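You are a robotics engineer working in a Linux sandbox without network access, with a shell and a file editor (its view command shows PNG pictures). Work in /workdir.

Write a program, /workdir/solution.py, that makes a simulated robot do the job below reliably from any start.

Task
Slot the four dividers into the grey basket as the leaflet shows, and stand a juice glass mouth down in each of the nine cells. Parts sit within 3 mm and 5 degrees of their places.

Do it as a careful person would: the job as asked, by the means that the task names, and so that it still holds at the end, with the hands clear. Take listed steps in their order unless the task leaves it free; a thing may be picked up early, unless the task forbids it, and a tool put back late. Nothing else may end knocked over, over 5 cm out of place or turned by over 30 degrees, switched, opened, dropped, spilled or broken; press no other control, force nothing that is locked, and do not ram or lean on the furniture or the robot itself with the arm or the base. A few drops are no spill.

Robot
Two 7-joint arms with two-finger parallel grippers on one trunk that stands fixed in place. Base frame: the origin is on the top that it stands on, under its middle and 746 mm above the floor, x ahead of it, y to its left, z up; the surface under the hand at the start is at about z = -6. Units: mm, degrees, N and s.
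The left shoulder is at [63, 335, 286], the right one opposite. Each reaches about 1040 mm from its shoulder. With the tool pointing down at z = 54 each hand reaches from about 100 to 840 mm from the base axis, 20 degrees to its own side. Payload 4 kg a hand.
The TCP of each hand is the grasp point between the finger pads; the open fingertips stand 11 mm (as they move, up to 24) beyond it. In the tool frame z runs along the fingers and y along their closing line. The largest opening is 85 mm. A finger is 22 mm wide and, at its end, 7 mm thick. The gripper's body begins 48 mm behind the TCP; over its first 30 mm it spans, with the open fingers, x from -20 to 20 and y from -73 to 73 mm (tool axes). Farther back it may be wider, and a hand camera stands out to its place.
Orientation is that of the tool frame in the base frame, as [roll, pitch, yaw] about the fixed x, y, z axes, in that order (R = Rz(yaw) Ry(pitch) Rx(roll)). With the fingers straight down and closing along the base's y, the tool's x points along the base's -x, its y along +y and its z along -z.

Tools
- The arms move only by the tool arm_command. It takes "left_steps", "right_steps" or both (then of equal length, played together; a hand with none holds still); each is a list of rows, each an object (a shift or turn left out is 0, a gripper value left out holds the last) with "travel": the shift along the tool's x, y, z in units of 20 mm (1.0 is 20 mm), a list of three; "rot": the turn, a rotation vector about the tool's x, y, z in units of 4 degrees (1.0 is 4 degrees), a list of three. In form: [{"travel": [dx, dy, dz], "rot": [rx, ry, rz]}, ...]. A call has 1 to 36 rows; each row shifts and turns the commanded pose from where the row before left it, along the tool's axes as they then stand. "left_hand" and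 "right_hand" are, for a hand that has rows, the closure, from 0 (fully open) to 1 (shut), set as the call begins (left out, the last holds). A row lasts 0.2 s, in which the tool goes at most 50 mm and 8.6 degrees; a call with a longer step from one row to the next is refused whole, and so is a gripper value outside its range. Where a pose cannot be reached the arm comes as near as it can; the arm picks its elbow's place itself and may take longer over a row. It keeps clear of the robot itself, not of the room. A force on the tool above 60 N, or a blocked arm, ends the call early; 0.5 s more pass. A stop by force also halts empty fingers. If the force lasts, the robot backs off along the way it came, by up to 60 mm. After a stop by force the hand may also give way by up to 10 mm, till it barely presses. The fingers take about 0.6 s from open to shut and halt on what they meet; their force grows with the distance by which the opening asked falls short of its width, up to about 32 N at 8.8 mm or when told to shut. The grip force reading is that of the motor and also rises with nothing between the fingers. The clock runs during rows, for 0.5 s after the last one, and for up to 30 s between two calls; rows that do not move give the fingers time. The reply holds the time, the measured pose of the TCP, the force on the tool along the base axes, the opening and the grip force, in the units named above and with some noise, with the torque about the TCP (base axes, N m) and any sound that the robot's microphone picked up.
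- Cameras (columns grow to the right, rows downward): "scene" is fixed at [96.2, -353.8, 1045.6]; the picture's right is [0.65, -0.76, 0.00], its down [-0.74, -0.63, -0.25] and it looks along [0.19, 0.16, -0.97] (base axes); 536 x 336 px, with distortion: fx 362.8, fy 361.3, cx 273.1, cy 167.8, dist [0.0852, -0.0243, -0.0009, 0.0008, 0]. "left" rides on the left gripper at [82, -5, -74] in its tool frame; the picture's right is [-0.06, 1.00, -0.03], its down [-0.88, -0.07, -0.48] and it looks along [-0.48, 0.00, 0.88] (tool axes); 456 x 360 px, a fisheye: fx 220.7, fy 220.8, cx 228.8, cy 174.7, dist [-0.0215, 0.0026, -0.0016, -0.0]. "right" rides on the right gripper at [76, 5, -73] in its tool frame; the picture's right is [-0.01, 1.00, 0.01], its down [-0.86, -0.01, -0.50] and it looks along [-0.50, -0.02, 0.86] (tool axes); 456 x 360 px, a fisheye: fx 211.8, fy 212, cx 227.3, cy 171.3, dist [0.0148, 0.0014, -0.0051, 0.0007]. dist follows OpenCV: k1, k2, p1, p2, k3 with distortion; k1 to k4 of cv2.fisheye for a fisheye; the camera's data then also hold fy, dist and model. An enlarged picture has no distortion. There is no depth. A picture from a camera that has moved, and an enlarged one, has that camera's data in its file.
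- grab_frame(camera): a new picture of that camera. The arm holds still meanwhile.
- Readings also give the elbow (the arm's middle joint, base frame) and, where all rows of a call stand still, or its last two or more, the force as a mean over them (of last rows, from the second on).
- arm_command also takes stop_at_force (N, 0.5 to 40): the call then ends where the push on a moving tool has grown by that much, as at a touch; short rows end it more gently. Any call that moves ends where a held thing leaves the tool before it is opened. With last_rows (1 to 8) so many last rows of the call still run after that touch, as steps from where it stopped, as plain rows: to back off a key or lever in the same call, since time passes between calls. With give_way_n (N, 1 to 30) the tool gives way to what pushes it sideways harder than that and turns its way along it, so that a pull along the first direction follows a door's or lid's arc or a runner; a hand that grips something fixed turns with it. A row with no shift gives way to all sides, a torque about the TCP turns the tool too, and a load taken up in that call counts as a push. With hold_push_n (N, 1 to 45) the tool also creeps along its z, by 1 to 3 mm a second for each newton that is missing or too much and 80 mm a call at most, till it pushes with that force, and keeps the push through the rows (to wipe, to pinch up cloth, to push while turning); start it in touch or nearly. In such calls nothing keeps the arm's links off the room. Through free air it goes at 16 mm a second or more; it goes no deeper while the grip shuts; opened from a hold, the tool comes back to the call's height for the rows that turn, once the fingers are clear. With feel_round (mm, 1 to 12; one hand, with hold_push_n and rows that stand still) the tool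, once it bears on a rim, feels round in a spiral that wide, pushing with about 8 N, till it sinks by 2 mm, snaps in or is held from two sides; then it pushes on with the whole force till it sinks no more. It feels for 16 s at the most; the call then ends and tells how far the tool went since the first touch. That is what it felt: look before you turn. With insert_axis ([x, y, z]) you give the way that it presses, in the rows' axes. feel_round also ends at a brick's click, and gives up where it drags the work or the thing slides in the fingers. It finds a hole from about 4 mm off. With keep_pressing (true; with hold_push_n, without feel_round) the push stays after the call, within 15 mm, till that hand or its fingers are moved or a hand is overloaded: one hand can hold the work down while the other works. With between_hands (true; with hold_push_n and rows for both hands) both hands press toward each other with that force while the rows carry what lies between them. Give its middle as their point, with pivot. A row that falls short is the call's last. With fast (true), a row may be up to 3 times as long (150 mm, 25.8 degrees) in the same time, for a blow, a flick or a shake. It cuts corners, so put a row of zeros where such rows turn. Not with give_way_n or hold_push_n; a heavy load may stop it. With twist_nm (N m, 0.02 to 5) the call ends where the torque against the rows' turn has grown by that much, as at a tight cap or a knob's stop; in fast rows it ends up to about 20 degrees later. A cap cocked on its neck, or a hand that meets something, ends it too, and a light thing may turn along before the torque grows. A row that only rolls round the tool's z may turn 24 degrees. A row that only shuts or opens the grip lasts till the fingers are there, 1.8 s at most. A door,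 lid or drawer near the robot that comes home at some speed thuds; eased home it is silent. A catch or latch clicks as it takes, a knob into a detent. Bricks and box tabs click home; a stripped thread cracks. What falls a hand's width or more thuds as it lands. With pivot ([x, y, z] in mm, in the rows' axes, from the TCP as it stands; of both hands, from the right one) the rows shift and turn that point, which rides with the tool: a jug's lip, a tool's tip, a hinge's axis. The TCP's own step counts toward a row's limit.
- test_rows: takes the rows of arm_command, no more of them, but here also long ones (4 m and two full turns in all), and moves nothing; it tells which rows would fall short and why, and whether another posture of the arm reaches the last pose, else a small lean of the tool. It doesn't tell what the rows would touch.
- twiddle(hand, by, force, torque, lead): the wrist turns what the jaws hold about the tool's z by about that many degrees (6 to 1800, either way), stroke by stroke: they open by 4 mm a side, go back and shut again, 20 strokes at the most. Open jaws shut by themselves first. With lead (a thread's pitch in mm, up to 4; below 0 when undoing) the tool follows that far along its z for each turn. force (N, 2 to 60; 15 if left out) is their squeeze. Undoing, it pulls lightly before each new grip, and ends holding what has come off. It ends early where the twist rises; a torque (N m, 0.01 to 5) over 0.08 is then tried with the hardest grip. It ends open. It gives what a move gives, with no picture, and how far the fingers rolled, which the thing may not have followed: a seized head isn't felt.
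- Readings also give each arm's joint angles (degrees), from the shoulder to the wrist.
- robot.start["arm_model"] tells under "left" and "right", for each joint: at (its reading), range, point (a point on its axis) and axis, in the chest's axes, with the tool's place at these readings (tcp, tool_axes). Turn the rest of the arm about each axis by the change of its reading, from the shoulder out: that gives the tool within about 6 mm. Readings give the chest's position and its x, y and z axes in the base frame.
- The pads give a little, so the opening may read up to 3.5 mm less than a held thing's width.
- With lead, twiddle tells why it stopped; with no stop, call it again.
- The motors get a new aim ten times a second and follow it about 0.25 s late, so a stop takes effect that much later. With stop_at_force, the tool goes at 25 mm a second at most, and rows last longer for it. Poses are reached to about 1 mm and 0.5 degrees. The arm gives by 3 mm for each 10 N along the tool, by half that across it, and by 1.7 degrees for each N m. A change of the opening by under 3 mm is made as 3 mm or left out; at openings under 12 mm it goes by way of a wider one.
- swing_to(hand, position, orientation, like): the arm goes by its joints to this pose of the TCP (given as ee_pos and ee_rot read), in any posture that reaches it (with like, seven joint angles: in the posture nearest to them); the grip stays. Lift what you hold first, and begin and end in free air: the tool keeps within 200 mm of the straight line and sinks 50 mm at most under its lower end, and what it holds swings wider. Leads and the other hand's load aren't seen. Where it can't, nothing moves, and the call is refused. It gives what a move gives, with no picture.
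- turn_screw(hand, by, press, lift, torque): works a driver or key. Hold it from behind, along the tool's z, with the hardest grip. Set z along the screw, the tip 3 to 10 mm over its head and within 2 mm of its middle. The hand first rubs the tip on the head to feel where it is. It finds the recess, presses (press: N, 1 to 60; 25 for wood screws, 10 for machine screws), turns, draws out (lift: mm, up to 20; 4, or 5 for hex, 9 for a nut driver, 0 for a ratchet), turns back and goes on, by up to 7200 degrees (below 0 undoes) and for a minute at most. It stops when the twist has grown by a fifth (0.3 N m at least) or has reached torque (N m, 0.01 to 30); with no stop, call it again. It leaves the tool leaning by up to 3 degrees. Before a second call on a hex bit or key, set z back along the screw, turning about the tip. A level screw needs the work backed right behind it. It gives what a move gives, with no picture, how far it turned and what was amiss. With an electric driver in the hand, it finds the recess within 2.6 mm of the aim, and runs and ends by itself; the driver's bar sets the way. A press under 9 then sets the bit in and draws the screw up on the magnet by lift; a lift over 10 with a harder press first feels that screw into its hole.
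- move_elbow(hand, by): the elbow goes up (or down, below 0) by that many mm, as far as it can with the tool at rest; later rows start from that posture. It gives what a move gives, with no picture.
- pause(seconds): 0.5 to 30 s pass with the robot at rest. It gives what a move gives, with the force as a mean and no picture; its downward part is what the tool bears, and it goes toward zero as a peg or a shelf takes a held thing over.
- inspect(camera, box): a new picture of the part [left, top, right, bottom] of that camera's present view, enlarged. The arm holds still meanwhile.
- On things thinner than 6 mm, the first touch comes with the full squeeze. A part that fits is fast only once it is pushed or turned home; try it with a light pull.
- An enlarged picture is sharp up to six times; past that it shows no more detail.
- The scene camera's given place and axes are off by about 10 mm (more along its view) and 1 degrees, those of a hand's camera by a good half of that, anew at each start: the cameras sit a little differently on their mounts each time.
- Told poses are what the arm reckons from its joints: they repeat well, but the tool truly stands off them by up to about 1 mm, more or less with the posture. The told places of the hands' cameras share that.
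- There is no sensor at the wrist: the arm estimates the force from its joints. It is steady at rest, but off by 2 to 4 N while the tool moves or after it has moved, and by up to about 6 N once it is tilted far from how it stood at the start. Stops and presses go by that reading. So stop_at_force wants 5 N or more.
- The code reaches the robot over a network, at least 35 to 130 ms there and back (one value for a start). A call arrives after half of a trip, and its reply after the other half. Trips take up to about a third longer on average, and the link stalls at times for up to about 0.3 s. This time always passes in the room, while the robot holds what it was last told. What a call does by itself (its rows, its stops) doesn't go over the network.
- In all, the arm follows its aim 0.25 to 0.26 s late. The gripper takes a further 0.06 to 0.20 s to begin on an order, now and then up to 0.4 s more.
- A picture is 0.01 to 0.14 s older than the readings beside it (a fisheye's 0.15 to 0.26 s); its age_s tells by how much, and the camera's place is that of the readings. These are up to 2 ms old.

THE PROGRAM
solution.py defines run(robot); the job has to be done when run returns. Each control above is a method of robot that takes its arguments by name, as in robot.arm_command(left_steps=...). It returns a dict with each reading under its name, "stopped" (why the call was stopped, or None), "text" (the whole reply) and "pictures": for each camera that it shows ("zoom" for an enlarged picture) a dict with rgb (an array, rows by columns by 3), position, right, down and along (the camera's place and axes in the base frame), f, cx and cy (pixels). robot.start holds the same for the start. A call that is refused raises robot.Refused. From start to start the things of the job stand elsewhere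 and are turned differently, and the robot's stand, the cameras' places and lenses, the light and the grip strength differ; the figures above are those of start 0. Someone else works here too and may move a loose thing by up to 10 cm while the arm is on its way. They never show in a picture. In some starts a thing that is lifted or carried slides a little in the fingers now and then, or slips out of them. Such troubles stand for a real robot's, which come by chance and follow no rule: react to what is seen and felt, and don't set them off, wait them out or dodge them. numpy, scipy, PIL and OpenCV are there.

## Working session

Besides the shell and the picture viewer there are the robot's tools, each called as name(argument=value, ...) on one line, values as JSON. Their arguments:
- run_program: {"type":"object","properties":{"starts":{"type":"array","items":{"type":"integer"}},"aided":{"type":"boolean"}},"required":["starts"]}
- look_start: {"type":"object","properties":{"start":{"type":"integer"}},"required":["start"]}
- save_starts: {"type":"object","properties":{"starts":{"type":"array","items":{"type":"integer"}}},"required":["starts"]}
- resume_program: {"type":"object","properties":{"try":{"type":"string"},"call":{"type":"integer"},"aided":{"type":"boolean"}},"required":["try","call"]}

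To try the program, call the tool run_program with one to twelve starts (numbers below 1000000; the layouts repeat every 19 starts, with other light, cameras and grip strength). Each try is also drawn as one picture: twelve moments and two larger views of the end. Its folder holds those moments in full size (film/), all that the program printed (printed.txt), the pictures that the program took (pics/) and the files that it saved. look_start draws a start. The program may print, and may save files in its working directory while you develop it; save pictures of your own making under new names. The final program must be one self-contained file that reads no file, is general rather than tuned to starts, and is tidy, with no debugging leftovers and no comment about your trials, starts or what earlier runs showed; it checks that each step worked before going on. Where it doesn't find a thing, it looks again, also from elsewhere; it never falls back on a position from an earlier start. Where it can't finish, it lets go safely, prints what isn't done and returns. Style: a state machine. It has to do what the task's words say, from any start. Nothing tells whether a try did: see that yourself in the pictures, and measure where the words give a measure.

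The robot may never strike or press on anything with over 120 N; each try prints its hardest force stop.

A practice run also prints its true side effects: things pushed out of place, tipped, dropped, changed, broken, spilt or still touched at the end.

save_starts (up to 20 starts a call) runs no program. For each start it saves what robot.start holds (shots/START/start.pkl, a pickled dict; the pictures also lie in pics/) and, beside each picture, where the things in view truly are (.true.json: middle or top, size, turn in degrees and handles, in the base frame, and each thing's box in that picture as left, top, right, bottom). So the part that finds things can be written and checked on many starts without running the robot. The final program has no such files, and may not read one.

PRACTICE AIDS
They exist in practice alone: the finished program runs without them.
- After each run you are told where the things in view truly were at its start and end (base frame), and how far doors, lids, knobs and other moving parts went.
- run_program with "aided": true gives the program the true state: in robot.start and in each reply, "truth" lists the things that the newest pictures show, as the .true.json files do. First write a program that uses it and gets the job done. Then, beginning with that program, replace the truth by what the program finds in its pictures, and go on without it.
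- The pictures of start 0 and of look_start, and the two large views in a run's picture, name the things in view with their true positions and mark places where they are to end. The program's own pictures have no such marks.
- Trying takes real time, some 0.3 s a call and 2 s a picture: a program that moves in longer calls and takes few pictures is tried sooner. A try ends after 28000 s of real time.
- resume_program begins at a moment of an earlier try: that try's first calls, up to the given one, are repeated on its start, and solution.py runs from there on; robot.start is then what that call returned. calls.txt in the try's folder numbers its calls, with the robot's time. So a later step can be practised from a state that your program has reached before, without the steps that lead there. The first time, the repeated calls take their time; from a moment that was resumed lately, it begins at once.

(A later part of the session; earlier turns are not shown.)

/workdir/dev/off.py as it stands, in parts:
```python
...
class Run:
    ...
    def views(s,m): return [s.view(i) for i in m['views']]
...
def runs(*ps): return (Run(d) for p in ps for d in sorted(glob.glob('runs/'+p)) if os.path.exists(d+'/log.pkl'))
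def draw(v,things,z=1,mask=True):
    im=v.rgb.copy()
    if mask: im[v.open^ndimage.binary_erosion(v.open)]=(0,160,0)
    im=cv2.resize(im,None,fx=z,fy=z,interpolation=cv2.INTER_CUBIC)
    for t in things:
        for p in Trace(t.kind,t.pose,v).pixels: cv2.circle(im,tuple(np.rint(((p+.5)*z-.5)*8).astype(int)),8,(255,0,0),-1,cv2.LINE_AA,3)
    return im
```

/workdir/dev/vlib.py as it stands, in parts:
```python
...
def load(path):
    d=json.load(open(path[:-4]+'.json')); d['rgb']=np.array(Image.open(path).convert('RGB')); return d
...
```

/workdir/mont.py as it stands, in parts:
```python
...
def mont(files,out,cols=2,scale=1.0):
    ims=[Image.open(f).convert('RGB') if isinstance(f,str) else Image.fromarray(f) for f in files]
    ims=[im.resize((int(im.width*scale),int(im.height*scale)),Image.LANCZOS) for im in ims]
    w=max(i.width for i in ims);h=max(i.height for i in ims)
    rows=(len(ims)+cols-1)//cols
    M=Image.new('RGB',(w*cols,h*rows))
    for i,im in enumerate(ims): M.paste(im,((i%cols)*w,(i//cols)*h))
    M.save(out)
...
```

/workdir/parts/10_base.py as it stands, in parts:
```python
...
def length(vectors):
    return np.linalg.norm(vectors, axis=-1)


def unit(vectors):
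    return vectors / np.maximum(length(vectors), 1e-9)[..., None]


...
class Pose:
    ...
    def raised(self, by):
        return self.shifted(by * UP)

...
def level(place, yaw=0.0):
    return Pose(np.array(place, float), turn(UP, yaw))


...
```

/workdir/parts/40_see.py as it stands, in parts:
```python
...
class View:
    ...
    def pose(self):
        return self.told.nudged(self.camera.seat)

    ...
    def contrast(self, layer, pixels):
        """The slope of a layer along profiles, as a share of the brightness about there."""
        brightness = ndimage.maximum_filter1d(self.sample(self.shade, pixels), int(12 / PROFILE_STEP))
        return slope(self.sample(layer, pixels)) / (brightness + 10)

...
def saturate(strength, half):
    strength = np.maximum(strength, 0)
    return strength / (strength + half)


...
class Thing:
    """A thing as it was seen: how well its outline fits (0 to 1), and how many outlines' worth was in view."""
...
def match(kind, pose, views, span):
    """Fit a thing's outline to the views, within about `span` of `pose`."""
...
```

View /workdir/runs/018_start39/film.png

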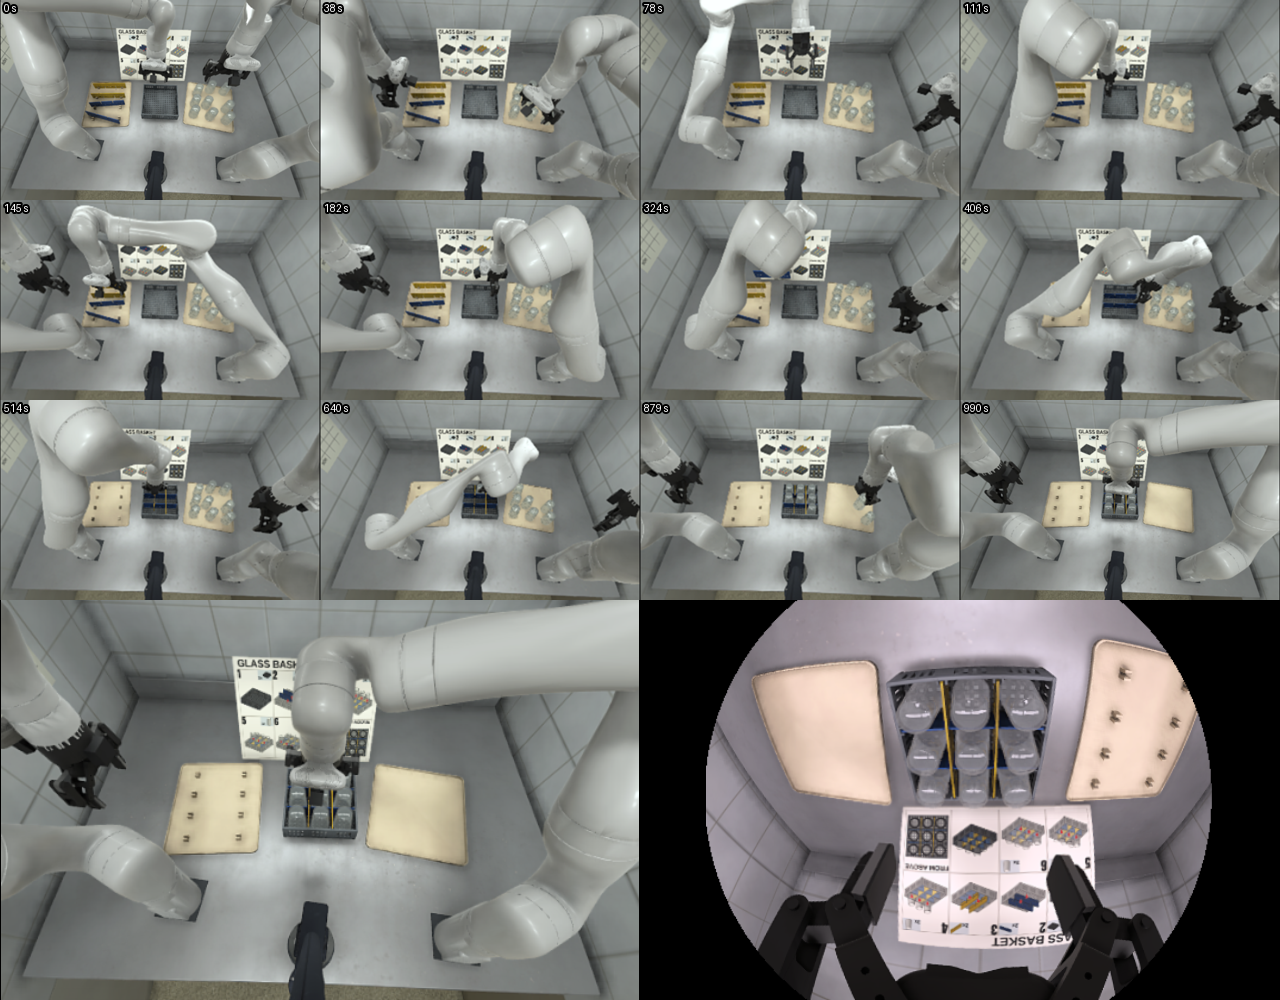

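```bash
cd /workdir && cat mont.py; cat > dev/l1.py <<'E'
from off import *
ims=[]
for r in runs(*sys.argv[1:]):
    l=r.L[-1]
    if l['tag']!='leaflet': continue
    im=np.ascontiguousarray(l['pic']['rgb'][::-1,::-1]);im=cv2.resize(im,(480,360),interpolation=cv2.INTER_AREA);cv2.putText(im,r.name,(2,14),0,.5,(255,0,0),1);ims.append(im)
while len(ims)%4: ims.append(0*im)
cv2.imwrite('v.png',np.vstack([np.hstack(ims[i:i+4]) for i in range(0,len(ims),4)])[...,::-1])
E
python3 dev/l1.py '018*' '015*'; grep -B34 -A6 'TROUBLE insert' runs/018_start37/trace.txt | cut -c1-175;  grep -B22 -A16 'DOUBT' runs/018_start42/trace.txt | grep -v ' pic ' | cut -c1-175
```

```text
import sys
from PIL import Image
def mont(files,out,cols=2,scale=1.0):
    ims=[Image.open(f).convert('RGB') if isinstance(f,str) else Image.fromarray(f) for f in files]
    ims=[im.resize((int(im.width*scale),int(im.height*scale)),Image.LANCZOS) for im in ims]
    w=max(i.width for i in ims);h=max(i.height for i in ims)
    rows=(len(ims)+cols-1)//cols
    M=Image.new('RGB',(w*cols,h*rows))
    for i,im in enumerate(ims): M.paste(im,((i%cols)*w,(i//cols)*h))
    M.save(out)
if __name__=='__main__':
    mont(sys.argv[4:],sys.argv[1],int(sys.argv[2]),float(sys.argv[3]))
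   # STATE confirm right cross divider cpu 284 mem 314
298 arm_c left t 632.7 [506.9 211.9 179.6] [-179.9  -42.2   84. ] F [ 0.4  1.5 -2.3] w 85.2 T [ 13 -12  14]
299 arm_c left t 633.5 [507.  211.8 179.7] [-179.9  -42.1   83.9] F [ 0.5  1.5 -2.4] w 85.2 T [ 13 -10  14]
300 pic 84
301 pic 85
302 pic 86
   # MATCH confirm confirm cross_divider d [-1.3  1.5  1. ] [0. 0. 0.] fit 1.00 shown 0.4 err [-1.4  1.3 -0.9] 0.2
   # STATE grasp right cross divider cpu 285 mem 314
303 arm_c left t 635.9 [504.9 210.8  89.2] [-179.8  -42.2   83.9] F [-0.3  0.3 -2.1] w 22.1 T [ 24 -33  16]
304 arm_c left t 636.7 [505.  210.7  89.5] [-179.9  -42.1   83.9] F [-0.3  0.2 -2.2] w 22.1 T [ 25 -34  15]
305 pic 87
   # MATCH grasp grasp cross_divider d [-0.6  0.   0. ] [0. 0. 0.] fit 0.98 shown 0.7 err [-2.   1.3 -0.9] 0.2
306 arm_c left t 638.9 [505.6 211.   55.7] [-179.8  -42.1   83.9] F [ 0.4 -0.5 -1.7] w 22.1 T [ 12 -11  16]
307 arm_c left t 640.1 [505.4 211.1  56.7] [-179.9  -42.1   83.9] F [ 0.6  0.  -1. ] w 3.1 T [ 23 -16  13]
   # STATE carry right cross divider cpu 285 mem 314
308 arm_c left t 641.5 [505.3 210.4  80.8] [-179.8  -42.1   83.9] F [ 0.2  0.8 -2.4] w 3.1 T [ -3 -18   7]
309 arm_c left t 643.1 [505.  210.8 194. ] [-179.9  -42.1   83.9] F [ 0.5 -0.6 -2. ] w 3.1 T [ 9 -1 34]
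310 swing left t 647.0 [420.   40.1 204.7] [179.9 -25.   45.2] F [-0.4  1.  -1.8] w 3.1 dq 1.0 [  73   30   27   95   14   60 -101] [128 128 649]
311 swing left t 650.5 [342.1 -97.1 193.2] [-180.   -41.9   -1.7] F [-0.5  0.9 -0.7] w 3.1 dq 1.0 [  62   33  -26  106   68   62 -126] [172 134 641]
   # STATE align right cross divider cpu 286 mem 314
312 arm_c left t 651.7 [341.5 -96.9 139.3] [-180.   -41.9   -1.6] F [-0.2 -0.6 -2.1] w 3.1 T [  9 -42  28]
313 arm_c left t 652.5 [341.6 -96.8 139.4] [179.9 -41.9  -1.6] F [-0.2 -0.6 -2.1] w 3.1 T [  9 -42  28]
314 pic 88
315 pic 89
316 pic 90
   # MATCH align <genexpr> basket d [-0.5  1.1  0.6] [ 0.   0.  -0.1] fit 0.62 shown 0.6 err [-1.   1.4 -2.1] 0.1
   # MATCH align <genexpr> basket d [-5.2  1.   0.8] [0. 0. 0.] fit 0.85 shown 0.6 err [-5.7  1.2 -2. ] 0.2
   # MATCH align align cross_divider d [-0.3  0.2  5.2] [0. 0. 0.] fit 1.00 shown 0.5 err [-2.2  0.1 -2.1] 0.4
   # STATE insert right cross divider cpu 287 mem 314
317 arm_c left t 654.2 [336.7 -96.2 137. ] [-180.   -41.9   -1.7] F [ 1.  -0.3 -1.5] w 3.1 T [14 -9 26]
318 arm_c left t 662.1 [338.4 -96.1 109. ] [179.9 -41.6  -1.6] F [2.  0.9 3.5] w 3.1 T [-6  4 -4]
319 arm_c left t 664.6 [338.9 -95.8 107. ] [179.7 -41.9  -1.4] F [ 4.2 -0.5  3.2] w 3.1 T [-2  3  4]
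320 arm_c left t 672.7 [340.6 -96.4  88.7] [179.8 -42.7  -1.3] F [ 0.1  0.  -1.4] w 3.1 T [  3 -18  22] stopped in row 36 (left hand): the force on the tool changed by as much
321 arm_c left t 673.9 [340.6 -96.4  88.7] [179.8 -42.7  -1.3] F [-0.4  0.1 -1.5] w 3.1 T [  1 -39  13] stopped in row 3 (left hand): the force on the tool changed by as much 
   # TROUBLE insert the right cross divider does not go in high 30.2
   # STATE recover right cross divider cpu 287 mem 314
322 arm_c left t 676.5 [339.3 -96.1 181.2] [179.8 -42.6  -1.4] F [ 0.4 -0.2 -2.1] w 3.1 T [  5 -24   1]
323 swing left t 681.9 [419.6  39.5 205. ] [-179.8  -25.1   44.9] F [ 0.   0.9 -2.4] w 3.1 dq 1.0 [  73   30   27   94   14   61 -101] [128 127 648]
324 swing left t 683.4 [505.3 211.6 193.7] [180.  -41.9  84.1] F [-0.5  1.8 -1.2] w 3.1 dq 0.0 [  61   46   42   85   11   73 -114] [216  68 576]
325 arm_c left t 690.9 [504.9 210.2  68.8] [179.9 -42.4  84.4] F [ 0.2  1.  -1.1] w 3.1 T [-19 -25   3] stopped in row 35 (left hand): the force on the tool changed by as much
326 arm_c left t 692.1 [504.6 211.4  68.4] [179.6 -42.   84.5] F [-0.5  0.8 -1.5] w 19.9 T [ -6 -38  12]
   # MATCH align <genexpr> basket d [-0.4  0.2  0.1] [0. 0. 0.] fit 0.80 shown 0.8 err [ 0.6  0.5 -0.5] -0.1
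   # MATCH align <genexpr> basket d [-0.4  0.2  0.1] [0. 0. 0.] fit 0.80 shown 0.8 err [ 0.6  0.5 -0.5] -0.1
   # MATCH align align long_divider d [-0.5 -0.1  9. ] [0. 0. 0.] fit 0.87 shown 0.7 err [-0.7 -0.4  0.5] 0.0
   # STATE insert near long divider cpu 182 mem 295
195 arm_c left t 414.1 [283.1 -10.5 122.2] [-180.   -12.2   87. ] F [-2.3  2.3  1. ] w 2.9 T [-23 -15 -23]
196 arm_c left t 421.9 [283.3 -11.2  93.4] [-180.   -12.2   87. ] F [-3.   1.3 -0.3] w 3.1 T [-19 -25 -18]
197 arm_c left t 424.6 [283.2 -11.6  89. ] [-180.   -12.2   87. ] F [-1.7  2.1 -0.4] w 2.9 T [-28  -9 -17]
198 arm_c left t 428.9 [283.3 -11.2  50. ] [-180.   -12.1   87. ] F [-2.5  1.2  1.4] w 3.1 T [-14 -16 -23] stopped in row 19 (left hand): the force on the tool changed by as m
   # SEAT near_long_divider [-0.1  0.1  2.1]
199 arm_c left t 430.2 [283.3 -11.2  50. ] [-180.   -12.1   87. ] F [-2.7  0.9  1. ] w 20.0 T [-14 -20 -22]
200 arm_c left t 431.8 [283.1 -10.9 115.4] [-180.   -12.1   87. ] F [-2.6  1.2 -1. ] w 20.0 T [ -5 -28 -26]
201 arm_c left t 433.4 [283.1 -11.  115. ] [-180.   -12.1   87. ] F [-2.7  1.2 -1. ] w 85.3 T [ -6 -28 -26]
   # STATE verify near long divider cpu 182 mem 295
202 arm_c left t 434.2 [283.1 -11.  115. ] [-180.   -12.1   87. ] F [-2.7  1.1 -0.9] w 85.3 T [ -5 -31 -26]
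   # MATCH verify <genexpr> basket d [ 0.1 -0.1 -0.2] [0. 0. 0.] fit 0.79 shown 0.9 err [ 0.8 -0.5 -0.7] -0.0
   # MATCH verify <genexpr> basket d [-1.5  0.8 -4.1] [0. 0. 0.] fit 0.98 shown 0.9 err [-0.8  0.3 -4.5] -0.0
   # MATCH verify judge long_divider d [-0.7 -1.8  4.7] [0. 0. 0.] fit 0.91 shown 0.6 err [ 0.3 -0.8  0.2] 0.0
   # MATCH verify judge long_divider d [ -0.5  -1.9 -17.7] [0.  0.4 0. ] fit 0.91 shown 0.6 err [ 0.5 -0.9 -0.2] -0.0
   # DOUBT near long divider
   # STATE choose near long divider cpu 184 mem 295
   # STATE inspect near long divider cpu 184 mem 295
207 arm_c left t 437.7 [283.2 -11.2 150.4] [-180.  -12.   87.] F [-0.7  1.4 -1.1] w 85.3 T [-13  -2 -21]
208 swing left t 439.1 [271.3  -0.8 187.1] [-179.8  -20.1   74.9] F [-1.6  0.6 -0.8] w 85.3 dq 2.0 [  68   30    2   94   12   73 -146] [142 138 651]
209 arm_c left t 439.9 [271.4  -0.9 186.7] [-179.8  -20.1   74.9] F [-1.6  0.5 -0.8] w 85.3 T [  2 -12 -28]
212 swing left t 442.6 [ 308.6 -104.   186.3] [180.  -19.9  45.1] F [-3.5  1.6 -1.2] w 85.3 dq 0.0 [  71   38    0   79   18   73 -123] [148  89 619]
213 arm_c left t 443.5 [ 308.6 -103.8  186.6] [179.9 -19.8  45.1] F [-3.3  1.7 -1.5] w 85.3 T [-17 -25 -24]
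   # MATCH inspect <genexpr> basket d [ 1.  -0.6  2.2] [0.  0.  0.1] fit 0.55 shown 1.8 err [ 0.2 -0.3 -2.3] 0.0
   # MATCH inspect <genexpr> basket d [ 1.5 -1.   4.4] [ 0.  0. -0.] fit 0.85 shown 1.8 err [ 0.7 -0.7 -0.2] -0.1
   # MATCH inspect <genexpr> basket d [ 1.  -0.6  2.2] [0.  0.  0.1] fit 0.55 shown 1.8 err [ 0.2 -0.3 -2.3] 0.0
   # MATCH inspect <genexpr> basket d [ 1.5 -1.   4.4] [ 0.  0. -0.] fit 0.85 shown 1.8 err [ 0.7 -0.7 -0.2] -0.1
   # MATCH inspect <genexpr> basket d [-0.   0.1  0. ] [0. 0. 0.] fit 0.83 shown 0.9 err [ 0.7 -0.6 -0.1] -0.0
```

View /workdir/v.png

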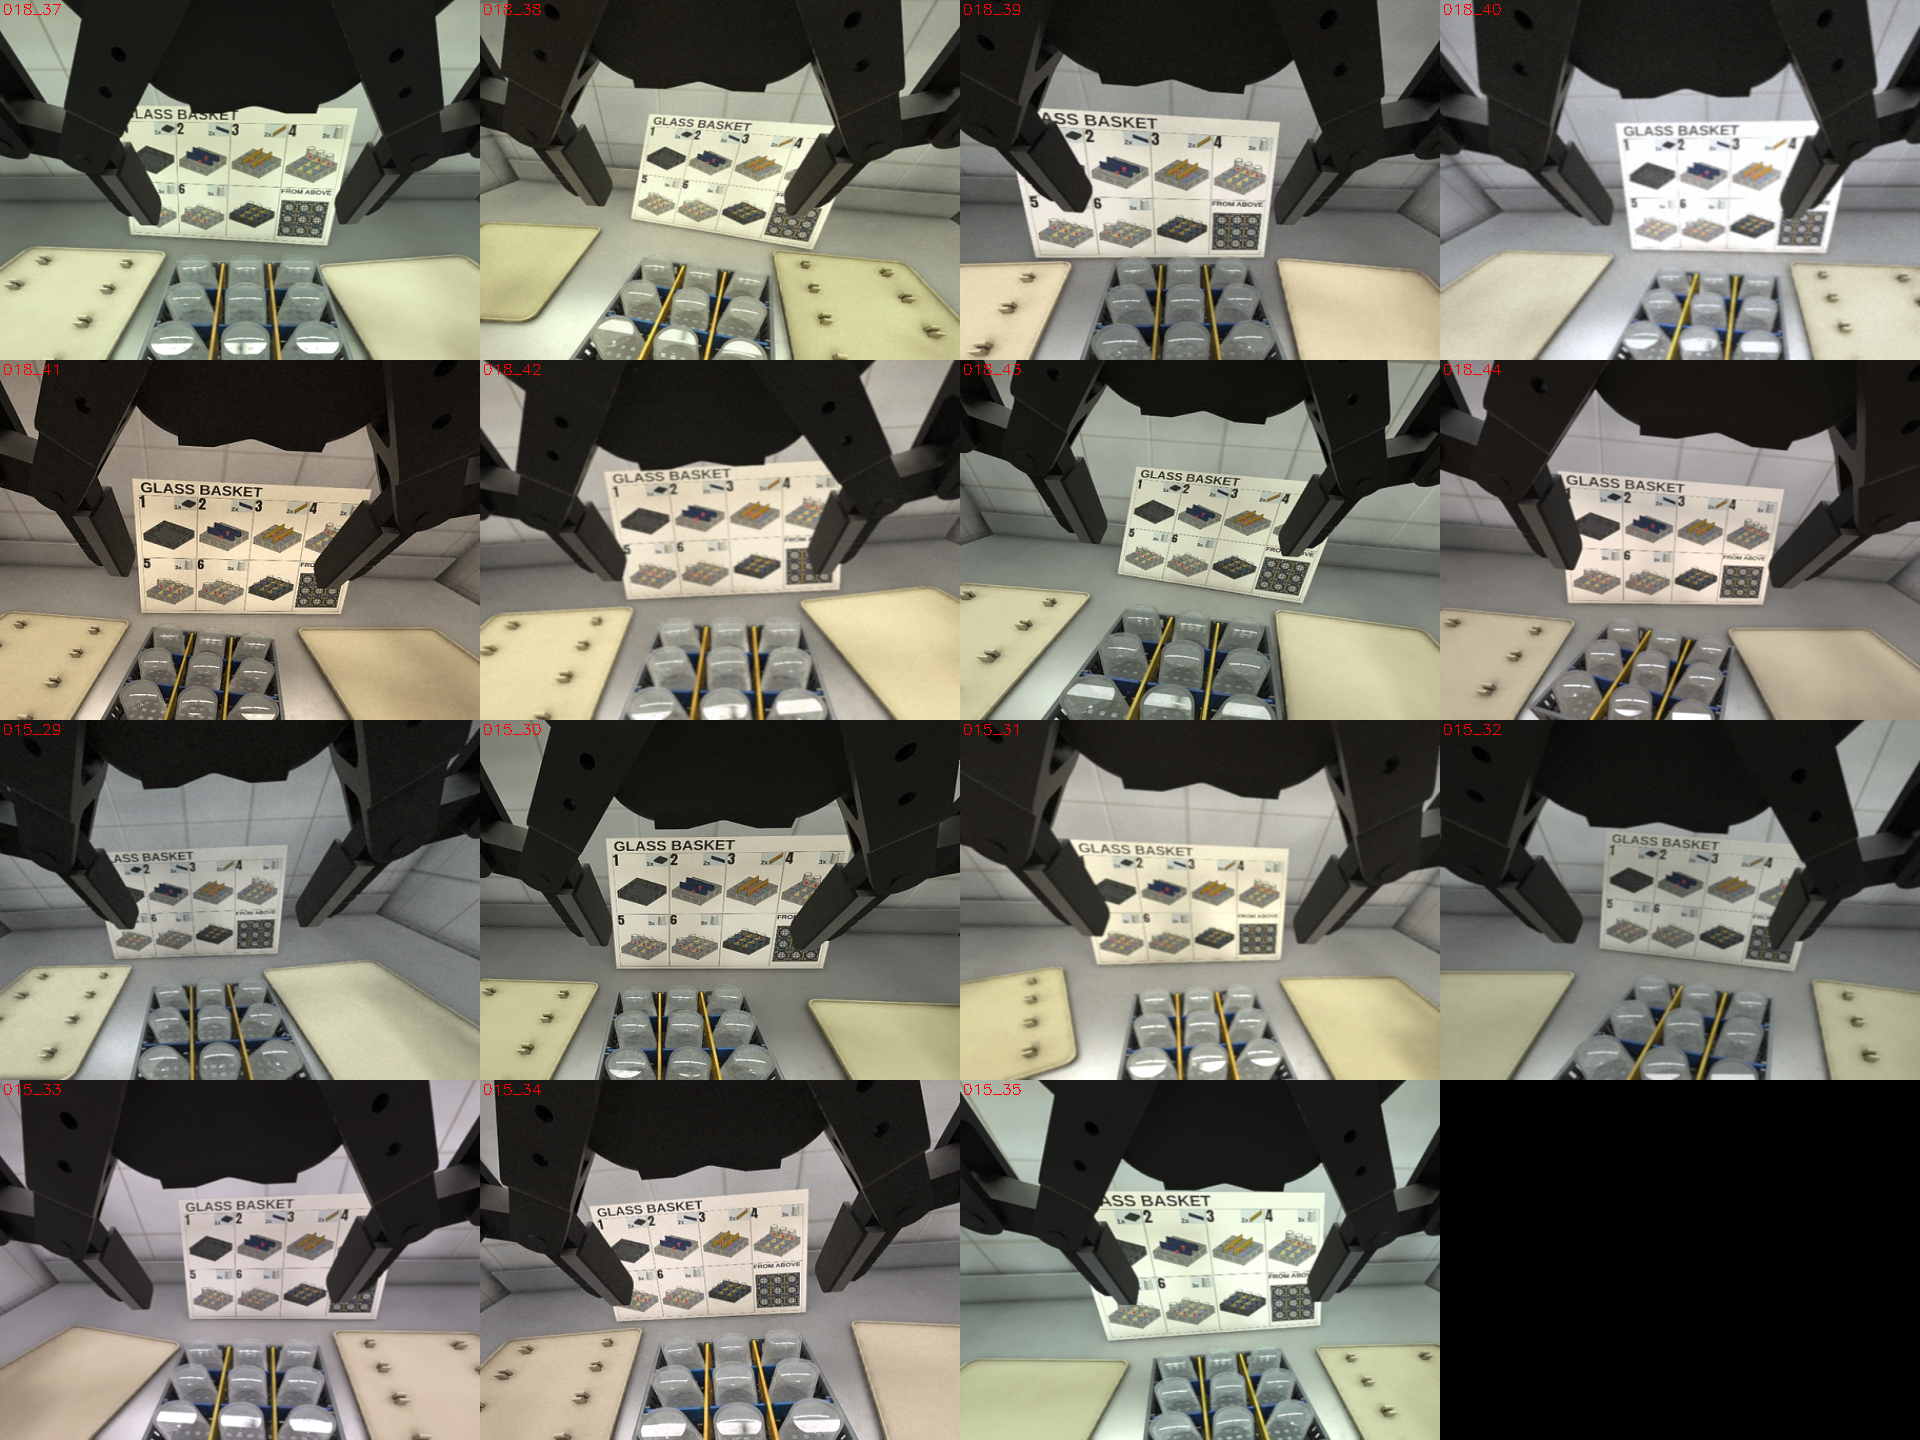

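```bash
cd /workdir; cat dev/b1.py dev/b2.py; cat > dev/b3.py <<'E'
from off import *
r=Run('runs/'+sys.argv[1]);ims=[]
for m in r.M:
    if m['kind']=='basket' and int(sys.argv[2]) in m['views']:
        for v in r.views(m)[:2]: ims.append(draw(v,[Thing(r.K['basket'],m['got'])],1.5))
mont(ims,'v.png',2)
E
python3 dev/b3.py 018_start37 89
```

```text
from off import *
out=[]
for r in runs('012_start2[47]'):
    for m in r.ms('align','basket')+r.ms('verify','basket'):
        t=[t for t in r.L[m['views'][0]]['truth'] or [] if t['name']=='glass basket']
        if not t or m['slot']<7: continue
        V=r.views(m);th=match(r.K['basket'],m['pose'],V,m['span']);e=th.pose.p-[*t[0]['centre'][:2],t[0]['foot_top_z'][1]]
        if length(e)>3.5:
            print(r.name,m['tag'],m['slot'],th.fit,e);out+=[draw(v,[th]) for v in V]
mont(out[:6],'v.png',2,1)
from off import *
W=float(sys.argv[1]);A=[]
for r in runs(*sys.argv[2:]):
    k=r.K['basket'];k.wall=W*r.scale;E=[]
    for m in r.ms('align','basket')+r.ms('verify','basket'):
        t=[t for t in r.L[m['views'][0]]['truth'] or [] if t['name']=='glass basket']
        if not t: continue
        th=match(k,m['pose'],r.views(m),m['span']);E.append([*(th.pose.p-[*t[0]['centre'][:2],t[0]['foot_top_z'][1]]),th.fit*100])
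    E=np.array(E);A.append(E.std(0));print(r.name,'mean',E.mean(0),'std',E.std(0)*10,'max',abs(E-np.median(E,0)).max(0)[:3],'minfit %d'%E[:,3].min())
print(W,np.mean(A,0)*100)
```

View /workdir/v.png

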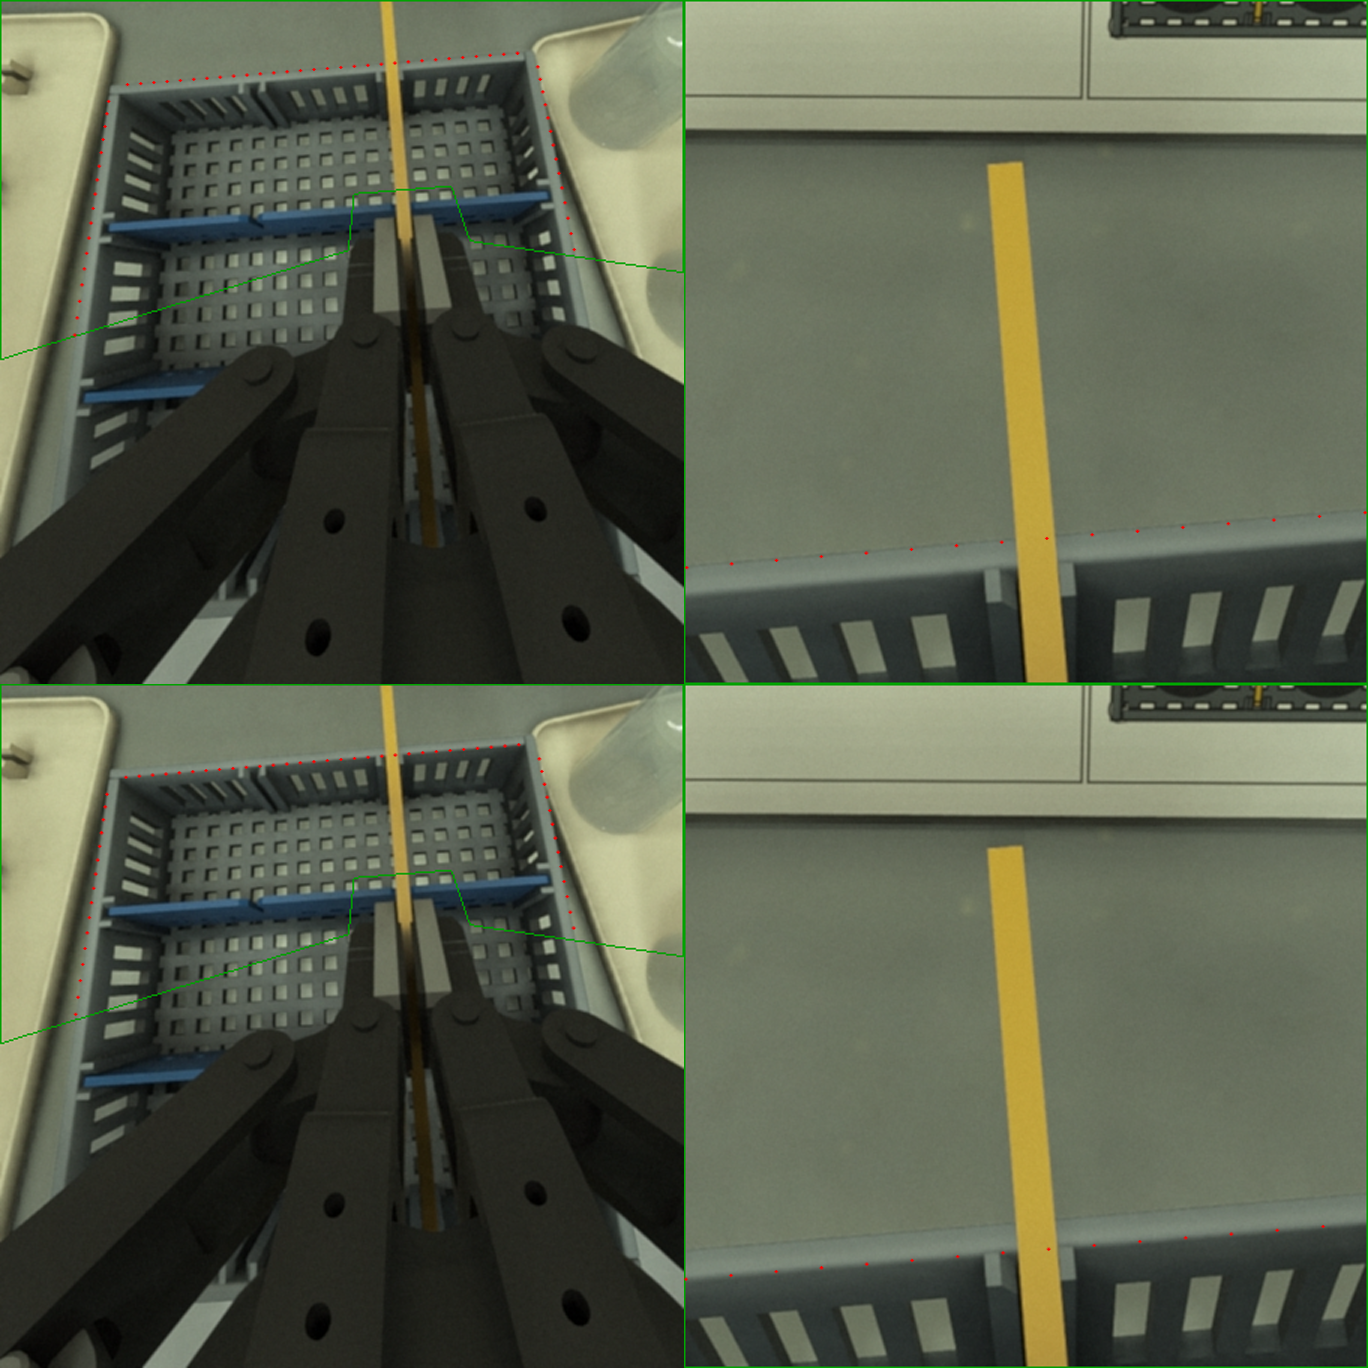

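```bash
cd /workdir && cat > dev/b4.py <<'E'
from off import *
class B2(Basket):
    def __init__(s,sc,wi,tw,sym): super().__init__(sc);s.wi,s.tw,s.sym=wi,tw,sym
    def edges(s,view,px): return np.hypot(view.contrast(view.shade,px),s.tw*view.contrast(view.tint,px))
    def likeness(s,trace,pixels):
        view=trace.view
        wall = unit(pixels[:, -1:] - pixels[:, :1]) * (s.wall * trace.px_per_mm)[:, None, None]
        fo = (abs(trace.points).max(1) < s.half - 1)[:, None, None]
        sg=np.where(fo,-1,1)
        near=sg*view.contrast(view.shade,pixels-sg*wall)
        return s.wi*saturate(near,.03)+(1-s.wi)*(saturate(s.edges(view,pixels),.03)-saturate(abs(view.contrast(view.shade,pixels+(1+fo)*wall)),.03)*(1-fo*s.sym))
out={}
for r in runs(*sys.argv[2:]):
    K={'now':r.K['basket'],'a':B2(r.scale,.67,0,0),'b':B2(r.scale,.67,1,0),'c':B2(r.scale,.67,1,1),'d':B2(r.scale,.8,1,1)}
    for m in r.M:
        if m['kind']!='basket' or m['span'][0]<3 or m['tag']=='inspect' and len(m['views'])<2: continue
        V=r.views(m);t=[t for t in V[0].truth if t['name']=='glass basket']
        if not t: continue
        P=level([*t[0]['centre'][:2],t[0]['foot_top_z'][1]],m['got'].yaw)
        for k,kind in K.items():
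            th=match(kind,P.raised(-.7),V,(7,7,3,0,0,1));out.setdefault((k,r.name),[]).append([*(th.pose.p-P.p),th.fit,m['views'][0]])
    pickle.dump(out,open(sys.argv[1],'wb'))
E
cat > dev/b5.py <<'E'
import pickle,numpy as np,glob
np.set_printoptions(suppress=True,precision=2,linewidth=200)
O={}
for f in glob.glob('/tmp/b4_*.pkl'): O.update(pickle.load(open(f,'rb')))
for k in dict.fromkeys(a for a,_ in O):
    D=[];bad=[];F=[]
    for (a,n),E in O.items():
        if a!=k: continue
        E=np.array(E);d=E[:,:3]-np.median(E[:,:3],0);D.append(d);F+=list(E[:,3]);bad+=['%s:%d'%(n,e[4]) for e,x in zip(E,d) if abs(x).max()>2.3]
    D=np.vstack(D);ok=abs(D).max(1)<=2.3;print(k,len(D),'bad',len(bad),'std',D[ok].std(0),'fit',np.percentile(F,[0,2,50]),*bad[:14])
E
(python3 dev/b4.py /tmp/b4_1.pkl '018*' '012_start2[124]' & python3 dev/b4.py /tmp/b4_2.pkl '015*' '012_start2[78]' '012_start36' ; wait); python3 dev/b5.py
```

```text
Traceback (most recent call last):
  File "/workdir/dev/b4.py", line 21, in <module>
    th=match(kind,P.raised(-.7),V,(7,7,3,0,0,1));out.setdefault((k,r.name),[]).append([*(th.pose.p-P.p),th.fit,m['views'][0]])
  File "solution.py", line 815, in match
    pose = scan(kind, pose, views, span, near=scan(kind, pose, views, span).pose).pose
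                                              ~~~~^^^^^^^^^^^^^^^^^^^^^^^^^
  File "solution.py", line 798, in scan
    likeness = np.vstack([kind.likeness(trace, trace.profiles(reach)) for trace in traces])
ValueError: all the input array dimensions except for the concatenation axis must match exactly, but along dimension 1, the array at index 0 has size 88 and the array at index 1 has size 17
Traceback (most recent call last):
  File "/workdir/dev/b4.py", line 21, in <module>
    th=match(kind,P.raised(-.7),V,(7,7,3,0,0,1));out.setdefault((k,r.name),[]).append([*(th.pose.p-P.p),th.fit,m['views'][0]])
  File "solution.py", line 815, in match
    pose = scan(kind, pose, views, span, near=scan(kind, pose, views, span).pose).pose
                                              ~~~~^^^^^^^^^^^^^^^^^^^^^^^^^
  File "solution.py", line 798, in scan
    likeness = np.vstack([kind.likeness(trace, trace.profiles(reach)) for trace in traces])
ValueError: all the input array dimensions except for the concatenation axis must match exactly, but along dimension 1, the array at index 0 has size 74 and the array at index 1 has size 17
```

```bash
cd /workdir && sed -i 's/near=sg\*view/near=sg[...,0]*view/; s/(1-fo\*s.sym)/(1-fo[...,0]*s.sym)/' dev/b4.py; (python3 dev/b4.py /tmp/b4_1.pkl '018*' '012_start2[124]' & python3 dev/b4.py /tmp/b4_2.pkl '015*' '012_start2[78]' '012_start36' ; wait); python3 dev/b5.py
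```

```text
Still running in the background as job /tmp/bash_jobs.1000/d5635de6b98d (pid 6827).
```

```bash
cd /workdir && python3 dev/b5.py
```

```text
now 667 bad 19 std [0.59 0.59 0.4 ] fit [0.44 0.64 0.94] 018_37:89 018_38:36 018_38:44 018_40:94 018_40:97 018_40:103 018_40:106 018_40:112 018_40:115 018_42:61 018_42:98 018_42:101 012_24:137 015_31:144
a 667 bad 17 std [0.61 0.58 0.4 ] fit [0.38 0.61 0.94] 018_38:36 018_38:44 018_38:47 018_40:94 018_40:97 018_40:103 018_40:106 018_40:112 018_40:115 018_41:155 018_42:98 012_21:156 012_24:137 015_29:177
b 667 bad 16 std [0.61 0.58 0.4 ] fit [0.38 0.61 0.95] 018_38:36 018_38:44 018_38:47 018_40:94 018_40:97 018_40:103 018_40:106 018_40:112 018_40:115 018_41:155 012_21:156 012_24:137 015_29:177 012_27:37
c 667 bad 17 std [0.61 0.58 0.4 ] fit [0.38 0.61 0.94] 018_38:36 018_38:44 018_38:47 018_40:94 018_40:97 018_40:103 018_40:106 018_40:112 018_40:115 018_41:152 018_41:155 012_24:137 015_29:113 015_29:169
d 667 bad 26 std [0.61 0.58 0.38] fit [0.34 0.57 0.94] 018_37:163 018_38:36 018_38:44 018_38:47 018_40:94 018_40:97 018_40:103 018_40:106 018_40:112 018_40:115 018_41:155 012_21:156 012_21:161 012_21:164
```

```bash
cd /workdir && cat > dev/b6.py <<'E'
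import pickle,numpy as np,glob
np.set_printoptions(suppress=True,precision=1,linewidth=200)
O={}
for f in glob.glob('/tmp/b4_*.pkl'): O.update(pickle.load(open(f,'rb')))
for n in dict.fromkeys(b for _,b in O):
    A,B=np.array(O['now',n]),np.array(O['b',n]);m=np.median(A[:,:3],0)
    for a,b in zip(A,B):
        if max(abs(a[:3]-m).max(),abs(b[:3]-m).max())>2.3: print(n,int(a[4]),'med',m,'now',a[:3],'%.2f'%a[3],'b',b[:3],'%.2f'%b[3])
E
python3 dev/b6.py; grep -h "# CAL" runs/018*/trace.txt | cut -c1-170
```

```text
018_37 89 med [-0.5  0.1 -2. ] now [-5.7  1.4 -2. ] 0.85 b [-1.4  1.  -2.1] 0.82
018_38 36 med [ 0.   1.1 -0.7] now [-1.4 -1.3 -0.6] 1.00 b [-1.4 -1.3 -0.6] 1.00
018_38 44 med [ 0.   1.1 -0.7] now [-1.1 -1.7 -0.8] 0.93 b [-1.1 -1.7 -0.8] 0.93
018_40 94 med [0.3 0.2 0. ] now [ 0.1  0.8 -2.4] 0.75 b [ 0.1  0.8 -2.4] 0.82
018_40 97 med [0.3 0.2 0. ] now [-0.1  0.8 -2.7] 1.00 b [-0.1  0.8 -2.7] 1.00
018_40 103 med [0.3 0.2 0. ] now [ 0.2  1.2 -2.4] 0.80 b [ 0.3  1.2 -2.4] 0.82
018_40 106 med [0.3 0.2 0. ] now [ 0.1  1.2 -2.5] 0.99 b [ 0.1  1.2 -2.5] 1.00
018_40 112 med [0.3 0.2 0. ] now [ 0.1  0.8 -2.3] 0.66 b [ 0.1  0.8 -2.3] 0.68
018_40 115 med [0.3 0.2 0. ] now [ 0.2  0.9 -2.4] 0.85 b [ 0.2  0.9 -2.4] 0.90
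018_41 155 med [ 0.1  0.1 -1. ] now [ 0.2 -0.5 -0.8] 0.83 b [ 0.7  6.4 -0.8] 0.64
018_42 61 med [ 0.5  0.2 -0.4] now [-0.8  0.3 -4.4] 0.98 b [ 0.7 -0.6 -0.6] 0.83
018_42 98 med [ 0.5  0.2 -0.4] now [ 0.7 -1.1 -3.4] 0.60 b [ 0.5 -0.4 -0.7] 0.61
018_42 101 med [ 0.5  0.2 -0.4] now [ 0.4 -1.1 -3.4] 0.69 b [ 0.3 -0.   0. ] 0.77
012_21 156 med [ 0.2  0.2 -1.6] now [ 0.6 -0.1 -1.4] 0.66 b [ 2.2  7.2 -1.6] 0.50
012_24 137 med [-0.4  0.4  0.1] now [-0.4 -7.9  2.3] 0.44 b [-0.4 -7.9  2.3] 0.44
015_29 177 med [-0.3  0.2 -0.1] now [-0.9  1.3  0.7] 0.98 b [ 6.1  0.1 -0.8] 0.38
015_31 144 med [ 1.3 -0.3 -0.7] now [ 3.7 -0.3 -4.4] 0.75 b [ 0.3 -0.5  0. ] 0.70
015_32 169 med [-0.8 -0.2 -0.1] now [1.  5.2 0.3] 0.68 b [-0.3 -0.1  0.4] 0.85
015_32 229 med [-0.8 -0.2 -0.1] now [ 1.8  6.9 -0.7] 0.57 b [ 0.1 -0.2 -0.7] 0.51
015_32 232 med [-0.8 -0.2 -0.1] now [ 1.9  6.8 -1.1] 0.66 b [ 0.1 -0.6 -1.1] 0.59
015_35 163 med [ 0.2 -0.1  0.2] now [-0.4  8.2  0.8] 0.84 b [0.2 0.8 0.8] 0.91
012_27 37 med [-0.6  1.3 -1.3] now [-0.2 -1.1 -1.1] 0.97 b [-0.2 -1.1 -1.1] 0.97
012_27 145 med [-0.6  1.3 -1.3] now [-1.1  1.8 -0.7] 0.93 b [-1.6 -2.5 -0.7] 0.60
012_36 103 med [-0.5 -0.3  0. ] now [-0.4  0.  -0.7] 0.89 b [-6.4  0.7 -0.7] 0.90
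   # CAL scale 1.085 fit 0.79 [1.08] err [-0.4  0.1 -2.5] -0.7 [-2.6  6.5  3.4  0.2  0.1  0.4] [ 0.9 -2.2 -9.3 -0.7 -0.4  0.5] trays [ 360.  -330.    -3.1] [390.  240.   
   # CAL scale 0.974 fit 0.97 [0.975] err [-0.3  0.9 -1.4] 0.1 [-1.   0.2  3.   0.5 -0.6  0.2] [-0.2 -3.1 -3.  -0.7  0.3 -0.2] trays [ 350. -530.   -8.] [380.  50.  -8.]
   # CAL scale 1.004 fit 0.97 [1.005] err [ 0.3 -0.1  0.1] 0.1 [-1.  -2.3  8.3 -0.2 -0.2 -0.4] [-1.   0.1 -0.5 -0.4  0.5 -0.1] trays [ 400.  -240.    -3.1] [360.  330.   
   # CAL scale 0.989 fit 0.93 [0.99] err [ 0.6 -0.5 -0.3] 0.1 [ 2.6 -1.9 -0.9  0.2 -0.2 -0.2] [ 0.6 -3.   0.1 -0.8 -0.6  0.4] trays [ 250.  -530.    -9.7] [360.   60.   -
   # CAL scale 0.943 fit 1.00 [0.945] err [ 0.1  0.2 -0.7] -0.2 [ 1.6 -8.2 14.7 -0.1 -0.2 -0.2] [ 1.4 -2.2  3.6 -0.3  0.1 -0.1] trays [ 390.  -350.    -7.6] [390.  230.  
   # CAL scale 1.014 fit 0.84 [1.015] err [ 0.7  0.3 -0.2] -0.1 [-2.3  0.7 -8.7  0.3 -0.3 -0.4] [  1.1  -0.6 -13.4   0.1  -0.3  -0.3] trays [ 400. -290.   -7.] [340. 280.
   # CAL scale 1.037 fit 0.92 [1.04] err [-0.4 -0.3  0.5] -0.3 [-1.   2.3 -0.2 -0.1  0.4  0.1] [ 3.2 -9.6 -3.8  0.5  0.4  0. ] trays [ 290.  -330.    -1.4] [360.  260.   
   # CAL scale 0.942 fit 0.92 [0.94] err [ 0.2  0.2 -0.6] -0.3 [ 5.3 -0.6 -4.3  0.  -0.2 -0.1] [ 6.6 -3.4  4.3 -0.2 -0.3  0. ] trays [ 370.  -330.    -7.4] [300.  190.   
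```

```bash
cd /workdir && cat dev/c3.py; cat > dev/b7.py <<'E'
from off import *
class B3(Basket):
    def __init__(s,sc,wi,neg,tw): super().__init__(sc);s.wi,s.neg,s.tw=wi,neg,tw
    def edges(s,view,px): return np.hypot(view.contrast(view.shade,px),view.contrast(view.tint,px))
    def likeness(s,trace,pixels):
        view=trace.view
        wall = unit(pixels[:, -1:] - pixels[:, :1]) * (s.wall * trace.px_per_mm)[:, None, None]
        fo = (abs(trace.points).max(1) < s.half - 1)[:, None, None]
        inner, outer, beyond = (view.contrast(view.shade, pixels + (k + fo) * wall) for k in (-1, 0, 1))
        o=np.maximum(outer,-outer*s.neg)+s.tw*np.maximum(view.contrast(view.tint,pixels+fo*wall),0)
        return s.wi*saturate(inner,.03)+(1-s.wi)*(saturate(o,.03)-saturate(abs(beyond),.03))
C={'018_start37':[89,163],'018_start41':[152,155],'018_start42':[61,98,101],'012_start21':[156,161,164],'012_start24':[137],'015_start29':[113,169,177],'015_start31':[144],'015_start32':[169,229,232],'015_start35':[163],'012_start27':[145],'012_start36':[103]}
for d,ix in C.items():
    r=Run('runs/'+d);K={'now':r.K['basket'],'e':B3(r.scale,.5,1/3,1),'f':B3(r.scale,.6,1/3,1),'g':B3(r.scale,.6,1,1),'h':B3(r.scale,.5,1,2)}
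    for m in r.M:
        if m['kind']!='basket' or m['span'][0]<3 or m['views'][0] not in ix or m['tag']=='inspect' and len(m['views'])<2: continue
        V=r.views(m);t=[t for t in V[0].truth if t['name']=='glass basket']
        P=level([*t[0]['centre'][:2],t[0]['foot_top_z'][1]],m['got'].yaw);o=[]
        for k,kind in K.items():
            th=match(kind,P.raised(-.7),V,(7,7,1.5,0,0,1));o.append('%s %.1f/%.2f'%(k,length((th.pose.p-P.p)[:2]),th.fit))
        print(r.name,m['views'][0],m['tag'][:3],*o)
E
python3 dev/b7.py
```

```text
from off import *
for r in runs(*sys.argv[1:]):
    for c in r.C.values(): c.seat=np.zeros(6)
    last=r.ix('survey')[-1];S=[r.shot(i) for i in r.ix('calibrate') if i>last];b=true(S[0][0],'glass basket')[0];t=time.time()
    B=calibrate(S,spot_basket(S[0][:1],Basket(1.),50))
    print(r.name,len(S),'err',B.pose.p-b.p,'%.1f'%wrap(B.pose.yaw-b.yaw,90),'size %.1f'%(200*B.kind.scale-[t['size'][0] for t in S[0][0].truth if t['name']=='glass basket'][0]),'fit %.2f'%B.fit,*[c.seat for c in r.C.values()],'%.0fs'%(time.time()-t))
    print('    ',*[B.pose.inverse()@match(B.kind,B.pose,V[-1:],[3,3,4,0,0,1]).pose.p for V in S]) if len(sys.argv)==2 else 0
018_37 89 ali now 6.0/0.85 e 1.7/0.82 f 1.7/0.82 g 1.7/0.82 h 1.7/0.82
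018_37 163 ali now 2.4/0.93 e 2.4/0.93 f 2.4/0.93 g 2.4/0.93 h 2.4/0.93
018_41 152 ali now 0.4/0.89 e 0.4/0.90 f 0.4/0.89 g 0.4/0.90 h 0.4/0.89
018_41 155 ver now 0.5/0.84 e 0.5/0.84 f 0.5/0.84 g 0.5/0.84 h 0.5/0.85
018_42 61 ver now 1.0/0.79 e 1.0/0.83 f 1.0/0.83 g 1.0/0.83 h 1.0/0.83
018_42 98 ali now 1.1/0.57 e 0.8/0.62 f 0.8/0.60 g 0.5/0.54 h 0.5/0.54
018_42 101 ver now 0.9/0.74 e 0.3/0.77 f 0.3/0.77 g 0.3/0.77 h 0.3/0.77
012_21 156 ver now 0.9/0.66 e 0.8/0.67 f 0.9/0.66 g 0.9/0.66 h 0.9/0.66
012_21 161 ali now 0.4/0.96 e 0.4/0.96 f 0.4/0.96 g 0.4/0.96 h 0.4/0.96
012_21 164 ver now 0.5/0.88 e 0.5/0.89 f 0.5/0.89 g 0.5/0.89 h 0.5/0.89
012_24 137 ali now 8.7/0.47 e 8.7/0.47 f 1.5/0.74 g 1.5/0.74 h 2.9/0.70
015_29 113 ali now 0.7/1.00 e 0.7/1.00 f 0.7/1.00 g 0.7/1.00 h 0.7/1.00
015_29 169 ali now 2.0/0.83 e 2.0/0.86 f 2.0/0.86 g 2.0/0.86 h 2.0/0.86
015_29 177 ali now 1.5/0.95 e 1.6/0.98 f 1.6/0.98 g 1.6/0.98 h 1.6/0.95
015_31 144 ver now 4.0/0.85 e 0.8/0.69 f 0.8/0.69 g 0.8/0.69 h 0.8/0.69
015_32 169 ali now 5.3/0.69 e 5.3/0.69 f 5.4/0.69 g 0.3/0.85 h 5.3/0.69
015_32 229 ali now 7.1/0.59 e 7.1/0.58 f 0.2/0.52 g 0.2/0.50 h 0.2/0.50
015_32 232 ver now 7.0/0.65 e 7.0/0.66 f 7.0/0.66 g 0.6/0.62 h 0.6/0.61
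015_35 163 ver now 8.2/0.84 e 8.2/0.84 f 0.9/0.94 g 0.9/0.93 h 0.9/0.93
012_27 145 ali now 2.1/0.96 e 2.1/0.96 f 2.1/0.97 g 2.1/0.97 h 2.1/0.96
012_36 103 ali now 0.4/0.89 e 0.4/0.89 f 0.4/0.89 g 0.4/0.89 h 0.4/0.89
```

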